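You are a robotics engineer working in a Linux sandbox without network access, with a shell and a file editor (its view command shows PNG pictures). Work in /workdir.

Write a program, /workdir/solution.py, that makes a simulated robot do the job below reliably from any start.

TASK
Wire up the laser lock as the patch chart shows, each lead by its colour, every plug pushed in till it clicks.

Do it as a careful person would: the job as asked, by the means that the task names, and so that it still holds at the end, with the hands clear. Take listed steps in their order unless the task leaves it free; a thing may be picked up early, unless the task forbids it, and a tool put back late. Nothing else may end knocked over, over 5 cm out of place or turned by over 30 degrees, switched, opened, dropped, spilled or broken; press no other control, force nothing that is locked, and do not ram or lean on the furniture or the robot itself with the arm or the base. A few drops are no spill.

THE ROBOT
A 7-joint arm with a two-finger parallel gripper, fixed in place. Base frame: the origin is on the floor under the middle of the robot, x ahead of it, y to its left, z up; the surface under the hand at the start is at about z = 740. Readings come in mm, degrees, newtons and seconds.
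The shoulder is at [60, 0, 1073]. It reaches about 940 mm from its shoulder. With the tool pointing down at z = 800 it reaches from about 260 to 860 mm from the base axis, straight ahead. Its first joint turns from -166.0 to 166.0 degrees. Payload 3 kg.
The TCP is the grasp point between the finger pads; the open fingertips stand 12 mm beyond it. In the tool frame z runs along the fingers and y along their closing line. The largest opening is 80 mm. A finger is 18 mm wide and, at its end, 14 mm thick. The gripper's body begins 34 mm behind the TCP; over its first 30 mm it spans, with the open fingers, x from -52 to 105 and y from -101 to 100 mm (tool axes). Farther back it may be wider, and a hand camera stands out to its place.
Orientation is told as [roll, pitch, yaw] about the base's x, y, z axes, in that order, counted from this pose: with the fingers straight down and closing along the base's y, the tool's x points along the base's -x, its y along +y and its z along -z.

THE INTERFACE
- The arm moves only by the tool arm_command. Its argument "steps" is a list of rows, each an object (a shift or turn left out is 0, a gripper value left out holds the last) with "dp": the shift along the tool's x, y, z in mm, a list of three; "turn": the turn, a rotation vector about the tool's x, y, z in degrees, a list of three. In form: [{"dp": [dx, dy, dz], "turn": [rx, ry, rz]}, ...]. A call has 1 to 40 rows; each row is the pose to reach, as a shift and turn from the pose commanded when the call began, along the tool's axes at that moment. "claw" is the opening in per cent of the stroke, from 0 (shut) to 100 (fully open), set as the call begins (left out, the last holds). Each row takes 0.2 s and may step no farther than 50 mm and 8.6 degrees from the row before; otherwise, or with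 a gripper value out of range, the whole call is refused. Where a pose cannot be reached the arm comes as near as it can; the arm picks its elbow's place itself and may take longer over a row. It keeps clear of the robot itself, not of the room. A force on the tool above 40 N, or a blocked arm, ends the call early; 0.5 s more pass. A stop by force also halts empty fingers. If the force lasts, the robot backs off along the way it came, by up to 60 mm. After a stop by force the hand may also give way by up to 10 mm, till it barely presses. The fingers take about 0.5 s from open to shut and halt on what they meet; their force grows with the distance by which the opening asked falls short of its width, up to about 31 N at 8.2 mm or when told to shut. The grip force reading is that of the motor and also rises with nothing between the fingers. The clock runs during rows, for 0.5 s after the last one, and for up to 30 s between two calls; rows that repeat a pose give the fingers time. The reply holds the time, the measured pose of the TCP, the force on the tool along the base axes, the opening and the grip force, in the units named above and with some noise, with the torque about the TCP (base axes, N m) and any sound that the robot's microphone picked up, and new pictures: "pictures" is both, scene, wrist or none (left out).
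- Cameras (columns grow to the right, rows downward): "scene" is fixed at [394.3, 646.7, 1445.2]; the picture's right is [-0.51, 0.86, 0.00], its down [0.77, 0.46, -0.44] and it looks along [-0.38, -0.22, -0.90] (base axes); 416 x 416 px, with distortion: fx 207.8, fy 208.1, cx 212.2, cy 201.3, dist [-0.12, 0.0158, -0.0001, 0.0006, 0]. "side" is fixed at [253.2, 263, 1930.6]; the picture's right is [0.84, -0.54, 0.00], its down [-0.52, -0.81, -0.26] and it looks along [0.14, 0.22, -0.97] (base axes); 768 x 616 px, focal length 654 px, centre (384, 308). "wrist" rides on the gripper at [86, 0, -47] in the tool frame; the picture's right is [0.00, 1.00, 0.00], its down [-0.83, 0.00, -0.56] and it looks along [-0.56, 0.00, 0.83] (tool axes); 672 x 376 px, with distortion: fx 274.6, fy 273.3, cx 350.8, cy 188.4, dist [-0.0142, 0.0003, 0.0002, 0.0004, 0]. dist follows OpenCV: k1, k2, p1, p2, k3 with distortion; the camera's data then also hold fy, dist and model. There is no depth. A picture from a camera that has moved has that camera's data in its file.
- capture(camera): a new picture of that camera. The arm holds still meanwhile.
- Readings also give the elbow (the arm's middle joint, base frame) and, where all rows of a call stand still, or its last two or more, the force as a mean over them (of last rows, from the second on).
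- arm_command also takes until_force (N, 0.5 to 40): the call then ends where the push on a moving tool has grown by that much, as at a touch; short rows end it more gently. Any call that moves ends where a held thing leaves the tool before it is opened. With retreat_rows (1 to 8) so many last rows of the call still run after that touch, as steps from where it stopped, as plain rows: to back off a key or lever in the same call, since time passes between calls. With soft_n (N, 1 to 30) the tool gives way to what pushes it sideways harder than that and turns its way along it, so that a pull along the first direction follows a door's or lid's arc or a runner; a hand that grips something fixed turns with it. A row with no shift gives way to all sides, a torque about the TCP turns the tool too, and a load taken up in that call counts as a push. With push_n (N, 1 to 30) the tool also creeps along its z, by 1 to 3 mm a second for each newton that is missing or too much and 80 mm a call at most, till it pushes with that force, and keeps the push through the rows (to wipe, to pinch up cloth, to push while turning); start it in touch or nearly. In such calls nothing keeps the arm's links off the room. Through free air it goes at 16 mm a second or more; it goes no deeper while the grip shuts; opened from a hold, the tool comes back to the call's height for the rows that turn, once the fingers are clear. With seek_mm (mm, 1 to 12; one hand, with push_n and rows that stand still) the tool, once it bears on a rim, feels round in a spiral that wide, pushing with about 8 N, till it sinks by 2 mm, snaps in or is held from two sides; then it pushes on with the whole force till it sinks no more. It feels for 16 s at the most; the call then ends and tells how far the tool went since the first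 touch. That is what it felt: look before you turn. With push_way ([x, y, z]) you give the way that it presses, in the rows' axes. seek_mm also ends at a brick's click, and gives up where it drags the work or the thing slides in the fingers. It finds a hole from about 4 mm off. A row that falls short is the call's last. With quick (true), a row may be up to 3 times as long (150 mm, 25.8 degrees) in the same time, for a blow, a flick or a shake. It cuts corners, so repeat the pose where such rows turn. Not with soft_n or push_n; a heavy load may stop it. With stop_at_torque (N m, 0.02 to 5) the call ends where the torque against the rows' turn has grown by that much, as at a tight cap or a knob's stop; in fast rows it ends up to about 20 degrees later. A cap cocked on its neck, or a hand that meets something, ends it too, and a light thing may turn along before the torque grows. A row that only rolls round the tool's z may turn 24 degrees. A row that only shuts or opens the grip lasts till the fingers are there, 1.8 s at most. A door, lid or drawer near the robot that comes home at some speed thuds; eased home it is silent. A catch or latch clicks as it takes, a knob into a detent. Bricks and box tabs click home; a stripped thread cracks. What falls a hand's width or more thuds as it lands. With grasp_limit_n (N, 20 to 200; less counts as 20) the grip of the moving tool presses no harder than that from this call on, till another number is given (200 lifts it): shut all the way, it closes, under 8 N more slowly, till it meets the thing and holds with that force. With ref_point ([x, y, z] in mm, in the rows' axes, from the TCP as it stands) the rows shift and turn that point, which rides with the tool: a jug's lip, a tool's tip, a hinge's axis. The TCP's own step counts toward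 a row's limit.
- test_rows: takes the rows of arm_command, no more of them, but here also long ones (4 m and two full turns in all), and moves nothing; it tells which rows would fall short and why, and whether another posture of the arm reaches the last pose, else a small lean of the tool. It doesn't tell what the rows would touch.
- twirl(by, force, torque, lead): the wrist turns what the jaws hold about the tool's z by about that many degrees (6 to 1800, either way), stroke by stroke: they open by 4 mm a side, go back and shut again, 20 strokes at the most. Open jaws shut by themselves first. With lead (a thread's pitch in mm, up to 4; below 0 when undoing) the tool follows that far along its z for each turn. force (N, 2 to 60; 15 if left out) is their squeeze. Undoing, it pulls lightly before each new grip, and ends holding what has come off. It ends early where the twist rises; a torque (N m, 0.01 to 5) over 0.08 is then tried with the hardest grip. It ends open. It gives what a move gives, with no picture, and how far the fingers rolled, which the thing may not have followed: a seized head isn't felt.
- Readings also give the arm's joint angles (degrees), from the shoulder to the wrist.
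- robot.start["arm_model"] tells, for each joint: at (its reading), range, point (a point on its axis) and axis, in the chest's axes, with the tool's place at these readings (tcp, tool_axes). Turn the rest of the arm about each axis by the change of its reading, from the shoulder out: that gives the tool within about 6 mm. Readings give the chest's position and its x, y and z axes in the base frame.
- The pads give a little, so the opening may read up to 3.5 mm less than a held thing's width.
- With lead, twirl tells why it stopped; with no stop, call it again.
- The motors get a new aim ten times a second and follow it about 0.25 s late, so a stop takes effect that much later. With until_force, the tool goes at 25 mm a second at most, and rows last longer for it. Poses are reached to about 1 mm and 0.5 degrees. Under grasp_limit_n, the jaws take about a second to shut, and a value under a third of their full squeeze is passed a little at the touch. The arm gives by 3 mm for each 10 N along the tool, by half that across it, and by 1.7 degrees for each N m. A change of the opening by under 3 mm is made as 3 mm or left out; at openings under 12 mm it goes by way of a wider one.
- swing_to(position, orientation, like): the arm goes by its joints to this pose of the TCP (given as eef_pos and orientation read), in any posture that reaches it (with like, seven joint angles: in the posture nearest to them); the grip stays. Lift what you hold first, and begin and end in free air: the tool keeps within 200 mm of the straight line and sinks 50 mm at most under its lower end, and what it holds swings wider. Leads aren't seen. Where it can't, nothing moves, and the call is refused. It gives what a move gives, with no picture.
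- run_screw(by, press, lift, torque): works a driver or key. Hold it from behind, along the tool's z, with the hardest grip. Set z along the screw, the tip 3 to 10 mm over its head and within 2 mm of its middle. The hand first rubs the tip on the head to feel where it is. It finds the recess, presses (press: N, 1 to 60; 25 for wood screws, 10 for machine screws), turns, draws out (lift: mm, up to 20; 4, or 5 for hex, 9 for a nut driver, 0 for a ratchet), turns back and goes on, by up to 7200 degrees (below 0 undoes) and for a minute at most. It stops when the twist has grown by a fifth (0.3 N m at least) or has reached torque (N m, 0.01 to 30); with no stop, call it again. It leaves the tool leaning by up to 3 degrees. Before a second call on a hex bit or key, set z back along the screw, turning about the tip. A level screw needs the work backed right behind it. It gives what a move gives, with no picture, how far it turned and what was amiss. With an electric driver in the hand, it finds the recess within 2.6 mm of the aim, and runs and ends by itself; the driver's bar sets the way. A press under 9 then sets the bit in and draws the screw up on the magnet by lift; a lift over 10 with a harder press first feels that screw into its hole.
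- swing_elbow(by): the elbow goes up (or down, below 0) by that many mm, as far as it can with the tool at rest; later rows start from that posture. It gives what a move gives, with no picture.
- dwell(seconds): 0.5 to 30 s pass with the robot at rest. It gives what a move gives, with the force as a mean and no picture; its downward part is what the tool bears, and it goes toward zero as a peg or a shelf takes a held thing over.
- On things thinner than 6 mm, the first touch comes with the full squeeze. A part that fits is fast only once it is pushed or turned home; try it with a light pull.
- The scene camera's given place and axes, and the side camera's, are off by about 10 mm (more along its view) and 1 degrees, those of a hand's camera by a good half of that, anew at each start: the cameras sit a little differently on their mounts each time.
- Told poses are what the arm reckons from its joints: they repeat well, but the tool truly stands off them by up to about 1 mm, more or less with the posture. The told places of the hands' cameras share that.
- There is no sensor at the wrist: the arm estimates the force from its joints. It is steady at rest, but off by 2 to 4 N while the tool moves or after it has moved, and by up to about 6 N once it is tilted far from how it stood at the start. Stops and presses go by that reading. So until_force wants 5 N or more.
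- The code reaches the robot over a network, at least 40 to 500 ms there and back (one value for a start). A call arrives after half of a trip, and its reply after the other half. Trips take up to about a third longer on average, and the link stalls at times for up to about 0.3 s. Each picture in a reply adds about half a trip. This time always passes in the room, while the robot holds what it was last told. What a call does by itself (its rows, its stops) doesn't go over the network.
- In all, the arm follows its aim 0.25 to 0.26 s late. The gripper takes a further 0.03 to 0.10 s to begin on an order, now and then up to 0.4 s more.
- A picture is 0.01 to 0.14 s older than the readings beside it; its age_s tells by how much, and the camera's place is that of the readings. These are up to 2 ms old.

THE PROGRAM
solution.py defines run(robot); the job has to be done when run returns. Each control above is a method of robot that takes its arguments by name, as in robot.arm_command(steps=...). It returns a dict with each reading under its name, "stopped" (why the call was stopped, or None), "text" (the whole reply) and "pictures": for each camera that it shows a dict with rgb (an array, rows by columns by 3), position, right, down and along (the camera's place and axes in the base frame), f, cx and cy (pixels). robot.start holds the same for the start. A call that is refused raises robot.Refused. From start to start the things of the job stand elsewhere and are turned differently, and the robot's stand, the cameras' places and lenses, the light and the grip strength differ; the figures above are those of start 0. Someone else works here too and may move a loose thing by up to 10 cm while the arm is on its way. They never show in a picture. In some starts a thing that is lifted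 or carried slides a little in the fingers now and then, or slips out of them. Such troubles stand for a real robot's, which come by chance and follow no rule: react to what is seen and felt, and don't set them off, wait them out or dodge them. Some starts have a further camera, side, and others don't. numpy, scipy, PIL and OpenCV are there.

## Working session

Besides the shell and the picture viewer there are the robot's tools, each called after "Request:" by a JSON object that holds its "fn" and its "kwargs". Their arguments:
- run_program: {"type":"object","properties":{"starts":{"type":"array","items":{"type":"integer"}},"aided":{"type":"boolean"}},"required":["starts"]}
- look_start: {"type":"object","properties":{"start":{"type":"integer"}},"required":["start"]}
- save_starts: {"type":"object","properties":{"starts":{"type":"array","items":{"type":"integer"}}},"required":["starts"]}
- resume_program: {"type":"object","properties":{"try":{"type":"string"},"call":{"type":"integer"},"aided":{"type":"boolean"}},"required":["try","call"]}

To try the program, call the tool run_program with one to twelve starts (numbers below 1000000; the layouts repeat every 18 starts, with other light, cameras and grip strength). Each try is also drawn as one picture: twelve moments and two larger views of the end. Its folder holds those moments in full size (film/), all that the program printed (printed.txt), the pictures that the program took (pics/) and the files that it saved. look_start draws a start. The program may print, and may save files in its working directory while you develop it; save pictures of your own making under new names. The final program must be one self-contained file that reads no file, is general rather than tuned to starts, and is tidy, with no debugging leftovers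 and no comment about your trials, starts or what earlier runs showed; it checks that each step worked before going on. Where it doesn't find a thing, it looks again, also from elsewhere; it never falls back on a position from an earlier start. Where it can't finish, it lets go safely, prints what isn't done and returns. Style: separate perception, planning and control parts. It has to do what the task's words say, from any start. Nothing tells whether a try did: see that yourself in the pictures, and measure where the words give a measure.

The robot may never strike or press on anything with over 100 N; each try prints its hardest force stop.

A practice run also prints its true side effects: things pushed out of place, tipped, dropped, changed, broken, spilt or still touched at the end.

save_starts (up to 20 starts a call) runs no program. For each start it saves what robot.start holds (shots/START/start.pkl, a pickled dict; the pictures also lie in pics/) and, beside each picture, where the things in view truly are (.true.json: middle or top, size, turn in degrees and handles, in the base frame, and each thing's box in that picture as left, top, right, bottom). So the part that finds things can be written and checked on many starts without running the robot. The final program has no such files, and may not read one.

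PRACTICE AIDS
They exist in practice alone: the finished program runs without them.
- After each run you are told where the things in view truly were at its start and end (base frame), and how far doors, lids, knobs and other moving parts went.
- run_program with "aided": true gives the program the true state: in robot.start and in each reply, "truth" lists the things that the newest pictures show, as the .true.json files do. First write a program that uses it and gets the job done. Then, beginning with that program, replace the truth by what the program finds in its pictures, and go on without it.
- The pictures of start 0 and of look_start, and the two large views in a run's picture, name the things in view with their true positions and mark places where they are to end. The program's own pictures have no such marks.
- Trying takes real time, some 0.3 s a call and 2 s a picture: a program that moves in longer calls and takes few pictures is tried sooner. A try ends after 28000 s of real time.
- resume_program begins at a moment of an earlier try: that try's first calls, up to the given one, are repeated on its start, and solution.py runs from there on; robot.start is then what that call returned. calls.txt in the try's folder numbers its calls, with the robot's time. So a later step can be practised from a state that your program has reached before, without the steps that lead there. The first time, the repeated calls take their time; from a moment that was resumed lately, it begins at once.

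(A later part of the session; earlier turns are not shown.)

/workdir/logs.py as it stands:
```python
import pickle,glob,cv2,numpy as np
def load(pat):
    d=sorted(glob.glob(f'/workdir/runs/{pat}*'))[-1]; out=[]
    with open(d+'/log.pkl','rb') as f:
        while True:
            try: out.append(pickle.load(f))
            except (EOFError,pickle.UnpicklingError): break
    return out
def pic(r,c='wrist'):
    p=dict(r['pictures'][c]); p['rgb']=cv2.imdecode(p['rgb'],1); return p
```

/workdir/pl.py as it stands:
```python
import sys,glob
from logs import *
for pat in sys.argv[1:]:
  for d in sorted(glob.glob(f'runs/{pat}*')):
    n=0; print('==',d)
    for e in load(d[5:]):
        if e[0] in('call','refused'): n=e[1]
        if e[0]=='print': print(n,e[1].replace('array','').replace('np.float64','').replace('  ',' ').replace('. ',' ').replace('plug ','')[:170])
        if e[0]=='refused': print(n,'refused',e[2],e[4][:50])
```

```bash
cd /workdir && ls && wc -l src/*.py && cat src/60_job.py
```

```text
base.py
build.sh
cl.py
common.py
core.py
corr0.npy
cs.py
data.py
devtail.py
e50.py
e51.py
e52.py
ed.py
exp_lay.py
exp_stress.py
exp_tail.py
feel.pkl
frames.pkl
geo.py
held.pkl
kin.py
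logs.py
mk_resume.py
mont.py
o.txt
o020.txt
o020b.txt
o37.txt
old_core.py
pics
pl.py
pushes016.pkl
runs
shots
solution.py
src
src_014
src_016
src_017
src_018
src_020
start0
t1.py
t10.py
t11.py
t12.py
t13.py
t14.py
t15.py
t16.py
t17.py
t18.py
t19.py
t2.py
t20.py
t21.py
t22.py
t23.py
t24.py
t24b.py
t25.py
t26.py
t27.py
t28.py
t29.py
t3.py
t30.py
t31.py
t32.py
t33.py
t34.py
t35.py
t36.py
t37.py
t38.py
t39.py
t4.py
t40.py
t41.py
t42.py
t43.py
t44.py
t45.py
t46.py
t47.py
t48.py
t49.py
t5.py
t50.py
t51.py
t52.py
t53.py
t54.py
t55.py
t56.py
t57.py
t58.py
t59.py
t6.py
t60.py
t61.py
t7.py
t8.py
t9.py
top.py
v
vw.py
  126 src/00_head.py
  212 src/10_camera.py
  239 src/20_plugs.py
  173 src/30_kin.py
  419 src/40_plan.py
  132 src/50_arm.py
  428 src/60_job.py
 1729 total
# ======================================================================================
# Control: the job
# ======================================================================================

class Job:
    """Looks, plans and acts, one plug at a time, till every socket is filled."""

    ROUNDS = 70
    SAG = 1.3                                   # the hand sinks by this much as it pushes
    PIN_SEARCH = (0, 3, -3, 0, 5.5, -5.5, 8, -8)    # lifts that bring the pin of a plug held askew to its hole

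    def __init__(self, robot):
        self.robot, self.arm = robot, Arm(robot)
        self.calibration = self.planner = None
        self.overviews = []                     # the table views of the last survey
        self.far_plugs = {}                     # where the loose plug of a half-plugged lead should lie
        self.unsure = set()                     # filled sockets whose plugs may have been tugged

    # ---- finding the boxes

    def find_bench(self):
        """Find the boxes roughly from afar, then measure the sockets with the hand camera."""
        table_z = self.robot.start["chest position"][2] - SHOULDER_H
        fixed = [name for name in self.robot.start["pictures"] if name != "wrist"]
        pictures = [self.robot.start["pictures"][name] for name in fixed]
        for azimuth, margin in ((None, 0.1), (45, 0.08), (0, 0.06), (90, 0.04), (-45, 0.02), (135, 0), (-90, 0)):
            if azimuth is not None:
                self.arm.use_frame(Frame())
                pose = np.array([*(self.arm.kinematics.shoulder + 430 * heading(azimuth) + 150 * UP), azimuth, -5, 0])
                self.arm.swing(pose, self.arm.kinematics.best_posture([pose, pose])[0])
                pictures = [self.arm.picture()] + [self.robot.capture(camera=name)["pictures"][name] for name in fixed]
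            guesses = guess_benches([View(picture, Frame()) for picture in pictures], table_z)
            sure = guesses and guesses[0][0] > max([0.3] + [score + margin for score, _ in guesses[1:]])
            if sure and self.calibrate(guesses[0][1]):
                self.planner = Planner(self.arm.kinematics, self.calibration.sockets)
                return
        raise Trouble("the sockets were not found")

    def pictures_from(self, poses):
        """Pictures from those of these poses that the arm can take."""
        for pose in poses:
            try:
                self.arm.travel(np.array(pose, float))
            except Trouble:
                continue
            yield self.arm.picture()

    def calibrate(self, frame):
        self.arm.use_frame(frame)
        pictures = list(self.pictures_from([u, -130, 180, 90, 0, 0] for u in (170, 500)))
        self.calibration = match_socket_row(pictures, frame)
        if self.calibration is None:
            return False
        self.calibration.add(pictures)
        self.arm.use_frame(self.calibration.frame)
        for picture in self.pictures_from(socket_view_poses()):
            self.calibration.add([picture])
        sound = self.calibration.finish()
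        self.arm.use_frame(self.calibration.frame)
        return sound

    # ---- looking at the leads

    def table_view(self, picture):
        return TableView(self.calibration.view(picture), self.arm.pose, self.arm.width,
                         self.calibration.sockets[sorted(self.planner.filled)])

    def loose_colours(self):
        return [colour for colour in COLOURS if len(self.planner.filled_of(colour)) < 2]

    def survey(self, places, height=290, keep=False):
        """Look down on the table at these places along it and note the plugs and cords, anew or besides those known."""
        arm, planner = self.arm, self.planner
        if arm.opening < 70:
            arm.move(arm.pose, opening=80)
        places = sorted(places, reverse=bool(arm.pose[0] > 340))
        poses = [overhead_pose(arm.kinematics, np.array([*place, 0.0]), height) for place in places]
        views = [self.table_view(picture) for picture in self.pictures_from(pose for pose in poses if pose is not None)]
        found = [plug for view in views for colour in self.loose_colours() for plug in find_plugs(view, colour)]
        self.overviews = views + (self.overviews if keep else [])
        planner.plugs = distinct(found + (planner.plugs if keep else []))
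        planner.cords = {colour: KDTree(np.vstack([view.cord(colour) for view in self.overviews] + [np.zeros((0, 2))]))
                         for colour in COLOURS}

    def survey_table(self, again):
        """Look over the whole table, from other places when looking again, and once more if a plug is missing."""
        for look in (again, again + 1):
            places = (-20, 340, 700) if not look else np.array([-90, 170, 440, 720]) + (look * 37) % 90
            self.survey([(u, -105) for u in places], 290 - 20 * (look % 3), keep=look > again)
            if len(self.planner.plugs) >= len(SOCKETS) - len(self.planner.filled):
                break

    def find_again(self, plug):
        """From over a plug, find it and its neighbours anew; gives that view and the plug."""
        view = self.table_view(self.arm.picture())
        found = [other for colour in self.loose_colours() for other in find_plugs(view, colour)]
        alike = [other for other in found if other.colour == plug.colour and np.linalg.norm(other.at - plug.at) < 25
                 and abs(near_angle(other.yaw - plug.yaw, 0)) < 35]
        plug = max(alike + [refit_plug(view, plug)], key=lambda sighting: sighting.quality)
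        if plug.quality < 0.42:
            raise Trouble(f"the {plug.colour} plug is not where it was")
        near = distinct([plug._replace(quality=1.0)] + found)
        self.planner.plugs = near + [old for old in self.planner.plugs if all(
            new.colour != old.colour or np.linalg.norm(new.at - old.at) > 25 for new in near)]
        return view, plug

    # ---- handling plugs

    def grasp_for(self, plug, carry):
        grasp = self.planner.grasp(plug, backward=carry.socket is None)
        if grasp is None:
            raise Trouble(f"no room for the hand at the {plug.colour} plug")
        grasp[3] = near_angle(grasp[3], self.arm.pose[3])
        return grasp

    def reaches(self, start, *path):
        """Ask the arm whether it gets to a start and along a path from there, and remember where it doesn't."""
        short = self.arm.shortfall(start, *path)
        if short is not None:
            print("  barred", short.round())  # DEV
            self.planner.barred.append((start, short))
        return short is None

    def pick(self, carry):
        """Take a plug from the table."""
        arm = self.arm
        self.planner.note_setback("grasp", carry.plug)
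        arm.travel(hover_poses(carry.grasp)[0], carry.posture)
        high, plug = self.find_again(carry.plug)
        grasp = self.grasp_for(plug, carry)
        if not self.reaches(grasp, *carry.path[:None if carry.second_posture is None else ARCH]):
            self.planner.setbacks.pop()
            raise Trouble(f"the arm would not get through with the {plug.colour} plug")
        arm.move(at_height(grasp, 130), opening=GRIP_OPENING)
        if not arm.move(hover_poses(grasp)[1], rest=1, pictures="wrist"):
            raise Trouble("the hand met something on its way down")
        low = self.table_view(arm.reply["pictures"]["wrist"])
        unmoved = np.linalg.norm(plug.at - carry.plug.at) < 7
        over = sorted(self.overviews, key=lambda view: np.linalg.norm(view.view.eye - plug.at))[:int(unmoved)]
        plug = measure_plug([high, low] + over, plug)
        print("  measured", plug.colour, plug.at.round(1), round(plug.yaw), round(plug.pitch, 1), round(plug.quality, 2), unmoved)  # DEV
        if plug.quality < 0.15:
            raise Trouble(f"the {plug.colour} plug has moved or is covered")
        if plug.at[2] < PLUG_R + 1.2 and abs(plug.pitch) < 4:
            plug = plug._replace(at=np.r_[plug.at[:2], PLUG_R], pitch=0.0)
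        grasp = self.grasp_for(plug, carry)
        arm.move(shifted(grasp, 16 * UP), rest=1)
        arm.move(grasp, step=3, until_force=10)
        if arm.pose[2] > grasp[2] + 1.5 or np.linalg.norm(arm.pose[:2] - grasp[:2]) > 3:
            raise Trouble(f"the fingers did not get down to the {plug.colour} plug")
        arm.grip(0)
        print("  gripped", arm.width, grasp[2].round(1), (arm.pose - grasp).round(1), arm.force.round(1))  # DEV
        if not arm.holding or arm.width < 10.6:
            raise Trouble(f"the fingers did not close on the {plug.colour} plug alone")
        self.planner.setbacks.pop()

    def carry_along(self, *corners, slack=30.0, **options):
        arrived = self.arm.move(*corners, slack=slack, **options)
        if not self.arm.holding:
            raise Trouble("the plug slipped out of the fingers")
        if not arrived:
            raise Trouble("the arm did not get through with the plug")

    def lay_out(self, path):
        """Lift a lead till it hangs, still its far plug against the table, and draw the lead out."""
        self.carry_along(*path[:2], step=22, ramp=6)
        self.carry_along(path[2], step=30, ramp=6, rest=1)
        self.carry_along(path[3], step=15, ramp=2, rest=5)
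        self.carry_along(*path[4:], step=18, ramp=2)

    def centring(self, socket):
        """Look at the held plug before a socket; gives the shift of the hand that lines the plug's back up with it."""
        before = self.planner.at_socket(socket, 18)
        self.carry_along(before, step=8, rest=1, slack=4, pictures="wrist")
        expected = seated_plug(self.calibration.sockets[socket]) - [0, 18 + BODY_LENGTH, 0]
        back = plug_back(self.calibration.view(self.arm.reply["pictures"]["wrist"]), expected)
        return (self.arm.pose[:3] - before[:3] + expected - back) * [0.5, 0, 1] + self.SAG * UP

    def push_in(self, socket):
        """Feel the held plug's pin into a socket, which lets the hand set the plug level, and push till it clicks."""
        arm, pushes = self.arm, 0
        for lift in self.PIN_SEARCH:
            shift = self.centring(socket)
            near, fed, home = (shifted(self.planner.at_socket(socket, short), shift) for short in (14, 4, -7 - 2 * pushes))
            self.carry_along(shifted(near, lift * UP), step=4, rest=1, slack=4)
            arm.move(shifted(fed, lift * UP), step=0.8, until_force=8)
            print("  feel", socket, lift, shift.round(1), round(fed[1] - arm.pose[1], 1), arm.reply.get("heard"), arm.force.round(1), arm.width)  # DEV
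            if not arm.heard("snap") and arm.pose[1] > fed[1] - 2.5:
                pushes += 1
                arm.move(fed, home, step=2, until_force=24)
                print("  push", socket, arm.reply.get("heard"), (arm.pose - self.planner.at_socket(socket))[:3].round(1), arm.force.round(1), arm.width)  # DEV
            if arm.heard("snap"):
                return
            self.carry_along(shifted(arm.pose, [0, near[1] - 3 - arm.pose[1], 0]), step=6)
            if pushes > 2:
                break
        raise Trouble(f"the plug did not click into {list(SOCKETS)[socket]}")

    def put_down(self, carry):
        """Lay a plug that is still in the hand back on the table, so that it can be taken anew."""
        arm = self.arm
        if arm.pose[2] < 100 and arm.pose[1] > -70:
            arm.move(shifted(arm.pose, [0, -20, 0]), shifted(arm.pose, [0, -50, 70]), step=15)
        ways = islice(self.planner.lay_downs(carry.plug, arm.pose), 6 if carry.far_plug else 0)
        path = next((way.path for way in ways if arm.shortfall(*way.path) is None), None)
        with suppress(Trouble):
            if path is not None:
                self.lay_out(path)
            else:
                here = np.argmin([np.linalg.norm(pose[:3] - arm.pose[:3]) for pose in carry.path])
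                self.carry_along(*carry.path[here::-1], step=22)
        if arm.holding:
            arm.move(at_height(arm.pose, 19), step=4, until_force=8)

    def let_go(self):
        """Open the fingers a little and take the hand straight up."""
        arm = self.arm
        arm.grip(max(GRIP_OPENING + 2, arm.width + 6) if arm.width < 70 else 80)
        back = np.array([0, -12 if arm.pose[1] > -60 else 0, 0])
        if arm.pose[2] < 150:
            arm.move(shifted(arm.pose, 22 * UP + back / 2), at_height(shifted(arm.pose, back), 150))

    def deliver(self, carry):
        """Carry the held plug along its path and push it home, or set it down if it has no socket."""
        arm, colour = self.arm, carry.plug.colour
        try:
            if carry.second_posture is not None:
                self.carry_along(*carry.path[:ARCH], step=25, ramp=2)
                arm.change_posture(carry.second_posture)
                print("  reposture", arm.joints.round(), carry.second_posture.round())  # DEV
                self.carry_along(*carry.path[ARCH - 1:], step=25, ramp=2)
            elif carry.far_plug is None:
                self.carry_along(*carry.path, step=25, ramp=2)
            else:
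                self.lay_out(carry.path)
            if carry.socket is None:
                arm.move(shifted(arm.pose, -15 * UP), step=4, until_force=8)
            else:
                self.push_in(carry.socket)
                self.planner.filled.add(carry.socket)
                self.far_plugs[colour] = carry.far_plug
                print(f"{colour} plug clicked into {list(SOCKETS)[carry.socket]}")
                print("  at", arm.reply["time_s"])  # DEV
        except Trouble:
            if arm.holding:
                self.put_down(carry)
            raise
        self.let_go()

    def take_seated(self, socket, posture=None):
        """Shut the fingers on the plug in a socket; tell whether there is one."""
        arm, home = self.arm, self.planner.at_socket(socket)
        over = shifted(home, [0, -6, 30])
        if posture is not None or abs(arm.pose[0] - home[0]) > 100 or abs(arm.pose[3] - 90) > 10:
            arm.travel(hover_poses(home)[0], posture)
        arm.move(at_height(over, 120), over, opening=GRIP_OPENING)
        if not arm.move(home, step=4, until_force=10):
            raise Trouble(f"the fingers came down on something at {list(SOCKETS)[socket]}")
        arm.grip(0)
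        if not arm.holding:
            self.planner.filled.discard(socket)
        return arm.holding

    def press_home(self, socket):
        """Make sure by feel that a socket holds its plug, all the way in."""
        if self.take_seated(socket):
            self.arm.move(self.planner.at_socket(socket, -8), step=2, until_force=20)
        print("  pressed", socket, self.arm.width, self.arm.reply.get("heard"), (self.arm.pose - self.planner.at_socket(socket))[:3].round(1))  # DEV
        self.unsure.discard(socket)
        self.let_go()

    def pull_out(self, socket, carry):
        """Draw the plug out of a socket and take it along a carry."""
        arm, colour = self.arm, colour_of(socket)
        if carry is None:
            raise Trouble(f"no other way to lay the {colour} lead")
        if not self.take_seated(socket, carry.posture):
            raise Trouble(f"the {colour} plug was not in its socket")
        self.unsure.add(socket)
        if not self.reaches(carry.grasp, *carry.path):
            raise Trouble(f"the arm would not get through with the {colour} plug")
        pops = arm.pops
        arm.move(carry.grasp, step=2)
        arm.pops = pops + (not arm.holding)     # without the plug in hand, the socket has to be looked at
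        print("  pulled", socket, carry.socket, arm.reply.get("heard"), arm.width, arm.reply["stopped"])  # DEV
        if arm.holding:
            self.planner.filled.discard(socket)
            self.unsure.discard(socket)
        self.deliver(carry)

    def lay_anew(self, colour):
        """Pull a half-plugged lead out again and lay it so that its loose plug lands somewhere better."""
        socket, = self.planner.filled_of(colour)
        if self.far_plugs.get(colour) is not None:
            self.planner.note_setback("landing", self.far_plugs[colour])
        self.pull_out(socket, self.planner.relay(socket, aside=False))

    def take_out(self, colour):
        """Take a finished lead out again and lay it aside."""
        print(f"the {colour} lead comes out again, as it shuts another one in")
        first, second = PAIRS[colour]
        self.pull_out(first, self.planner.unplugging(first))
        self.pull_out(second, self.planner.relay(second, aside=True))

    def rake(self, rake):
        """Draw a plug away from the panel with a fingertip."""
        arm, planner, plug = self.arm, self.planner, rake.plug
        planner.note_setback("rake", plug)
        arm.travel(hover_poses(rake.start)[0], rake.posture)
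        if not rake.on_cord:
            plug = self.find_again(plug)[1]
            rake = planner.rake(plug)
        if rake is None:
            raise Trouble(f"no room for a finger behind the {plug.colour} plug")
        if not self.reaches(rake.start, *rake.stroke):
            raise Trouble(f"the arm would not get behind the {plug.colour} plug")
        arm.move(at_height(rake.start, 130), opening=rake.opening)
        arm.move(shifted(rake.start, 16 * UP), step=25, rest=1)
        arm.move(rake.start, step=3, until_force=8)
        print("  rake", plug.colour, rake.on_cord, plug.at.round(), round(plug.yaw), rake.opening, rake.start.round(), rake.stroke[1][:2].round(), (arm.pose - rake.start)[:3].round(1))  # DEV
        stuck = max(0.0, arm.pose[2] - rake.start[2])
        arm.move(*[shifted(pose, stuck * UP) for pose in rake.stroke], step=5, turn=2, until_force=12)
        arm.move(shifted(arm.pose, [0, 6, 0]), shifted(arm.pose, [0, 14, 25]), at_height(arm.pose, 150))

    # ---- the whole

    def finish_lead(self, colour):
        """Put the second plug of a lead in."""
        far = self.far_plugs.get(colour)
        for again in range(0 if far is None else -1, 2):
            if again < 0:
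                self.survey([(far.at[0], -150)])
            else:
                self.survey_table(again)
            loose = [plug for plug in self.planner.plugs if plug.colour == colour]
            if loose:
                break
        print("  far plug", None if far is None else far.at[:2].round(), [(p.at[:2].round(), round(p.yaw), round(p.quality, 2)) for p in loose])  # DEV
        carry = self.planner.second_carry(loose[0]) if loose else None
        if carry is None:
            self.lay_anew(colour)
        else:
            self.pick(carry)
            self.deliver(carry)

    def start_lead(self, again):
        """Put the first plug of a loose lead in, or make room for that."""
        planner = self.planner
        self.survey_table(again)
        move = planner.next_move()
        note("plan", (planner.plugs, move, set(planner.filled)))  # DEV
        if isinstance(move, Rake):
            self.rake(move)
        elif move is not None:
            if move.socket is None:
                planner.note_setback("turn", move.plug)
            self.pick(move)
            self.deliver(move)
        else:
            planner.forget_setbacks()
            covers = planner.in_the_way() if again > 1 else []
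            if not covers:
                raise Trouble("no plug can be taken")
            for colour in covers:
                self.take_out(colour)

    def inspect(self):
        """Look along the panels, and feel at every socket that ought to be filled but shows its hole."""
        if self.arm.opening < 70:
            self.arm.move(self.arm.pose, opening=80)
        places = sorted((60, 240, 440, 620), reverse=bool(self.arm.pose[0] > 340))
        pictures = self.pictures_from([u, -110, 170, 90, 0, 0] for u in places)
        holes = set().union(*map(self.calibration.open_sockets, pictures))
        print("  holes", sorted(holes), "missed", sorted(set(range(16)) - holes - self.planner.filled))  # DEV
        for socket in sorted(holes & self.planner.filled):
            self.press_home(socket)

    def step(self, again):
        """Do the next thing that is needed; tell whether all is done."""
        filled = self.planner.filled
        half = [colour for colour in COLOURS if len(self.planner.filled_of(colour)) == 1]
        if self.arm.pops:
            print("a plug was heard coming out")
            self.arm.pops, self.unsure = 0, set(filled)
            self.inspect()
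        elif half:
            self.finish_lead(half[again % len(half)])
        elif len(filled) < len(SOCKETS):
            self.start_lead(again)
        elif self.unsure:
            for socket in sorted(self.unsure):
                self.press_home(socket)
        else:
            self.inspect()
            return len(filled) == len(SOCKETS)
        return False

    def wire(self):
        """Work on till all is done or nothing helps any more; tell which."""
        failures = 0
        for _ in range(self.ROUNDS):
            try:
                if self.step(failures):
                    return True
                failures = 0
            except Trouble as trouble:
                print(f"trying again: {trouble}")
                print("  at", self.arm.reply["time_s"])  # DEV
                failures += 1
                self.let_go()
                if failures > 7:
                    break
        return False


def run(robot):
    job = Job(robot)
    try:
        job.find_bench()
        note("cal", (job.calibration.frame.origin, job.calibration.frame.yaw, job.calibration.mount, job.calibration.sockets))  # DEV
        if job.wire():
            print("all eight leads are in, and every plug has clicked")
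            return
    except Trouble as trouble:
        print(f"stopped: {trouble}")
    filled = job.planner.filled if job.planner else set()
    print("not plugged in:", ", ".join(name for socket, name in enumerate(SOCKETS) if socket not in filled) or "none")
    print("not checked:", ", ".join(list(SOCKETS)[socket] for socket in sorted(job.unsure & filled)) or "none")
```

```bash
cd /workdir && python3 pl.py 022 | grep "LAY\|==" | head -200
```

```text
== runs/022_start170
49 LAY 4 -1 -10 -2 24 51 -12 8 58 -617
55 LAY 0 1 1 2 23 38 -6 8 168 538
62 LAY 1 1 -8 1 23 40 -9 8 -22 -16
68 LAY 2 -1 -4 -3 24 44 -9 8 -153 -109
73 LAY 3 -1 14 -13 23 44 -15 8 64 -480
80 LAY 4 1 -13 7 24 37 -4 8 168 399
85 LAY 0 1 -31 8 24 37 -2 8 -22 41
92 LAY 1 -1 -1 -3 23 43 -9 7 -129 -261
98 LAY 2 -1 -2 -17 24 31 -24 9 64 -224
104 LAY 3 1 -24 12 24 37 0 8 168 400
110 LAY 4 -1 -4 -4 23 50 -9 8 -129 -383
116 LAY 0 1 6 -4 23 35 -9 8 168 361
123 LAY 1 1 -7 1 23 39 -7 8 -22 244
129 LAY 2 -1 -4 -1 23 41 -8 8 -164 -97
135 LAY 3 1 -4 2 23 42 0 8 168 189
141 LAY 4 -1 1 -2 82 1 -2 82 -139 -427
== runs/022_start171
52 LAY 3 -1 -21 -10 24 40 -19 8 15 -431
58 LAY 4 -1 -1 -5 24 43 -13 8 22 -81
63 LAY 0 -1 23 -4 23 42 11 8 22 -67
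70 LAY 1 -1 -5 -3 24 46 -8 8 22 -270
77 LAY 2 1 -14 7 24 41 -5 8 168 25
82 LAY 3 -1 10 -5 23 44 -14 8 -161 -159
88 LAY 4 -1 -2 -3 23 45 -5 8 42 -292
95 LAY 0 1 -4 1 24 37 -12 8 168 361
103 LAY 1 -1 -4 -2 24 47 -7 8 -168 -145
109 LAY 2 -1 -15 7 24 46 -3 8 22 -160
115 LAY 3 1 24 -4 23 38 -15 8 168 103
122 LAY 4 -1 -8 -2 24 47 -12 8 -165 -157
129 LAY 0 1 -4 1 24 39 -10 8 168 65
137 LAY 1 -1 -5 -2 24 40 -7 8 -165 -65
144 LAY 2 1 5 -7 23 37 -15 8 168 196
149 LAY 3 1 23 -9 23 40 -18 7 -22 27
156 LAY 4 -1 -4 -1 24 47 -12 8 -165 -63
162 LAY 0 1 -6 1 24 41 -7 8 168 237
169 LAY 1 1 -5 2 24 35 -7 8 -22 121
176 LAY 2 -1 -5 -2 24 46 -9 8 -165 -198
182 LAY 3 1 -14 0 24 39 -8 8 168 361
189 LAY 4 -1 -5 -2 24 39 -16 8 -168 -175
195 LAY 0 1 -10 -5 24 38 -14 8 168 139
202 LAY 1 -1 -5 -2 24 44 -6 8 -161 -362
209 LAY 2 1 -1 -2 24 38 -13 8 168 401
== runs/022_start172
51 LAY 3 1 -32 -2 22 24 -80 10 167 -63
57 LAY 4 1 -12 25 23 41 20 7 -22 120
63 LAY 0 -1 -1 -2 22 47 -6 6 -168 -65
71 LAY 1 1 -4 8 21 36 1 7 168 -17
78 LAY 2 -1 -3 -3 21 40 -10 7 -168 12
83 LAY 3 -1 36 -24 20 41 -49 7 22 -108
91 LAY 4 1 -15 4 22 35 -1 7 168 135
97 LAY 0 -1 -24 -9 19 38 -15 7 -168 -189
105 LAY 1 1 -4 3 21 32 -3 8 168 104
111 LAY 2 1 -23 8 22 28 -3 8 -22 121
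117 LAY 3 -1 -25 -4 19 40 -3 7 -168 -103
123 LAY 4 -1 -6 -6 21 37 -12 7 22 -68
130 LAY 0 1 -2 -1 20 32 -4 7 168 135
138 LAY 1 -1 -21 -9 21 37 -12 7 -168 -95
145 LAY 2 1 -6 0 21 38 -12 7 168 18
150 LAY 3 -1 315 -100 7 131 111 10 -168 -105
== runs/022_start176
== runs/022_start177
48 LAY 3 1 16 -4 21 34 -8 8 162 -128
54 LAY 4 1 1 3 22 40 -7 7 -22 364
59 LAY 0 1 -14 12 22 27 3 8 -22 -45
67 LAY 1 -1 -3 -5 21 46 -15 7 -168 -23
73 LAY 2 -1 -8 -3 20 46 -8 7 22 -162
79 LAY 3 1 -7 4 20 32 -2 7 168 64
86 LAY 4 -1 -5 -4 20 35 -19 7 -168 30
92 LAY 0 1 -4 -2 20 35 -9 7 168 96
99 LAY 1 1 -12 4 20 31 -6 7 -22 201
105 LAY 2 -1 31 -29 7 -1 -42 8 -168 -229
== runs/022_start178
57 LAY 4 -1 -5 -2 24 42 -16 8 16 -257
63 LAY 0 1 -6 -1 24 35 -10 8 168 -4
71 LAY 1 -1 -6 -3 24 46 -11 8 -168 -63
78 LAY 2 1 -4 -4 24 35 -15 8 168 -68
84 LAY 3 -1 -9 -3 24 48 -13 8 -168 123
91 LAY 4 1 -12 -17 24 38 -38 8 168 180
97 LAY 0 -1 -9 -3 23 45 -9 8 -168 -307
105 LAY 1 1 -5 1 23 36 -11 8 168 184
111 LAY 2 1 -5 0 23 34 -12 8 -22 -13
116 LAY 3 1 -6 2 23 37 -11 8 -22 418
122 LAY 4 -1 -4 -2 23 45 -14 8 -148 -493
128 LAY 0 1 -10 7 24 35 -5 8 168 282
136 LAY 1 -1 -5 -3 23 41 -10 8 -168 108
143 LAY 2 1 -6 0 24 35 -10 8 168 -137
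149 LAY 3 -1 -4 -3 23 38 -11 8 -168 162
156 LAY 4 1 2 0 23 33 -16 8 168 36
162 LAY 0 -1 -19 -4 24 40 -9 8 -168 -184
170 LAY 1 1 -11 4 23 37 -8 8 168 267
177 LAY 2 -1 -6 -2 23 45 -12 8 -168 -268
184 LAY 3 1 -29 3 24 41 -9 8 168 104
191 LAY 4 -1 -6 -1 23 39 -11 8 -168 -24
197 LAY 0 1 -8 0 23 35 -13 8 168 -68
205 LAY 1 -1 -7 -2 23 39 -8 8 -168 123
211 LAY 2 -1 -6 -2 23 42 -9 8 22 -248
217 LAY 3 1 -23 7 24 39 -12 8 168 228
== runs/022_start179
50 LAY 0 1 -32 4 23 41 6 6 164 130
57 LAY 1 -1 -1 -3 22 41 -7 7 -144 -372
63 LAY 2 -1 -1 -4 23 27 -4 11 55 -270
69 LAY 3 1 -20 6 22 38 -12 7 168 361
75 LAY 4 -1 -2 -10 23 31 -23 7 -139 -336
81 LAY 0 1 14 -2 22 36 -11 7 168 156
89 LAY 1 1 -6 1 22 35 -5 7 -22 201
95 LAY 2 1 -5 0 22 34 -6 10 -22 200
100 LAY 3 -1 -28 -2 22 48 -5 7 -129 -382
107 LAY 4 1 -7 0 23 48 -14 6 168 536
112 LAY 0 -1 -1 3 22 46 1 6 -159 -230
120 LAY 1 1 -34 14 21 35 -12 7 168 52
126 LAY 2 -1 -1 -3 22 42 -8 7 -129 -381
132 LAY 3 1 -34 6 23 39 -6 7 168 283
138 LAY 4 -1 -4 0 22 38 -1 6 -159 25
143 LAY 0 -1 0 -15 23 36 -17 7 55 -402
151 LAY 1 1 -10 3 22 30 -4 10 168 277
157 LAY 2 -1 -4 -3 22 24 -10 11 -139 -252
163 LAY 3 1 -29 13 23 35 -9 7 168 119
169 LAY 4 -1 -13 3 22 47 -7 7 -129 -260
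174 LAY 0 -1 40 -16 22 55 -18 7 46 6
182 LAY 1 1 -6 1 22 40 -10 7 168 360
188 LAY 2 -1 -7 -1 22 43 -4 6 -159 -231
194 LAY 3 1 -30 3 23 38 -9 7 168 51
200 LAY 4 -1 -17 3 23 41 -4 6 -159 -54
== runs/022_start180
51 LAY 3 1 -19 3 24 39 -7 8 160 14
58 LAY 4 -1 -9 3 24 45 -9 8 -168 -227
64 LAY 0 1 12 1 23 38 -9 8 168 103
71 LAY 1 -1 -7 -3 23 45 -9 8 -151 -367
78 LAY 2 1 -4 0 23 41 -10 8 168 280
84 LAY 3 -1 -38 1 24 44 -7 8 -168 -65
91 LAY 4 1 -4 0 24 42 -6 8 168 144
97 LAY 0 -1 7 -3 23 42 -7 8 -168 -143
105 LAY 1 1 -7 -4 23 38 -11 8 168 103
112 LAY 2 -1 -12 -2 24 41 -11 8 -166 -197
118 LAY 3 1 5 -5 23 37 -12 8 168 156
125 LAY 4 -1 -7 -1 23 42 -3 8 -168 109
131 LAY 0 1 -7 1 23 35 -10 8 168 41
139 LAY 1 -1 -8 -1 23 41 -6 8 -168 -104
146 LAY 2 1 8 -2 23 37 -10 8 168 24
151 LAY 3 1 -24 6 24 39 -5 8 -22 240
157 LAY 4 -1 -7 -4 23 45 -15 7 -151 -407
163 LAY 0 1 -4 0 23 38 -8 8 168 280
171 LAY 1 -1 -9 -2 23 41 -8 8 -166 -158
177 LAY 2 -1 4 -4 23 43 -13 8 22 13
183 LAY 3 1 -5 -1 23 36 -17 8 168 102
189 LAY 4 1 4 -3 23 38 -12 8 -22 81
194 LAY 0 -1 -6 -10 23 40 -16 8 -156 -285
202 LAY 1 1 -9 3 23 36 -7 8 168 281
208 LAY 2 -1 -7 -2 23 45 -11 8 -156 -287
== runs/022_start182
54 LAY 4 1 -45 1 23 36 -2 8 168 -184
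59 LAY 0 -1 -23 -5 22 27 -10 11 -156 -246
67 LAY 1 1 -6 2 22 36 -7 8 168 321
74 LAY 2 -1 -2 -10 23 35 -21 8 -168 -63
81 LAY 3 -1 26 -23 22 33 -41 8 22 -108
88 LAY 4 1 -5 4 21 35 -7 8 168 56
94 LAY 0 -1 10 -4 19 42 -7 8 -168 -184
102 LAY 1 1 -22 12 21 32 -6 8 168 269
108 LAY 2 1 -6 7 21 32 -13 8 -22 76
114 LAY 3 1 -9 6 21 37 6 8 -22 79
121 LAY 4 -1 -2 -10 22 32 -22 8 -168 -157
127 LAY 0 1 3 2 19 33 -8 8 168 118
134 LAY 1 -1 -5 -20 19 40 -14 8 -156 -245
140 LAY 2 -1 -11 -1 21 112 -204 -27 22 98
== runs/022_start183
59 LAY 2 -1 -12 -7 23 41 -12 7 17 -313
65 LAY 3 1 25 -7 22 39 -18 7 168 68
71 LAY 4 1 -3 9 23 37 -8 7 -22 80
77 LAY 0 -1 24 -7 22 42 -25 7 -168 -117
84 LAY 1 -1 -3 -5 22 42 -17 7 33 -328
90 LAY 2 -1 -8 -1 23 38 -15 7 22 57
96 LAY 3 -1 8 -13 22 38 -23 6 22 -28
103 LAY 4 1 -2 2 23 39 3 7 168 48
109 LAY 0 -1 -6 -3 23 44 -19 7 -168 -145
117 LAY 1 1 -4 2 22 42 -8 7 168 143
123 LAY 2 1 -2 0 23 37 -11 7 -22 27
129 LAY 3 -1 -18 -2 23 43 -11 7 -168 70
136 LAY 4 1 -2 2 23 38 -5 7 168 -65
142 LAY 0 1 36 -13 22 35 -22 7 -22 254
151 LAY 1 -1 -4 -3 22 30 -8 7 -168 -156
158 LAY 2 1 -5 3 23 41 -10 7 168 117
163 LAY 3 -1 -5 -4 22 41 -10 7 -162 -242
170 LAY 4 1 -3 2 22 39 -7 7 168 282
176 LAY 0 -1 -5 -3 22 43 -16 7 -168 -103
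184 LAY 1 1 -3 1 22 37 -8 7 168 10
190 LAY 2 -1 12 -12 22 44 -21 7 -157 -232
197 LAY 3 1 -11 -4 22 38 -16 7 168 399
203 LAY 4 -1 -4 -3 22 42 -14 7 -162 -364
210 LAY 0 1 24 -4 22 40 -12 7 168 188
218 LAY 1 -1 -5 -4 22 43 -18 7 -168 28
```

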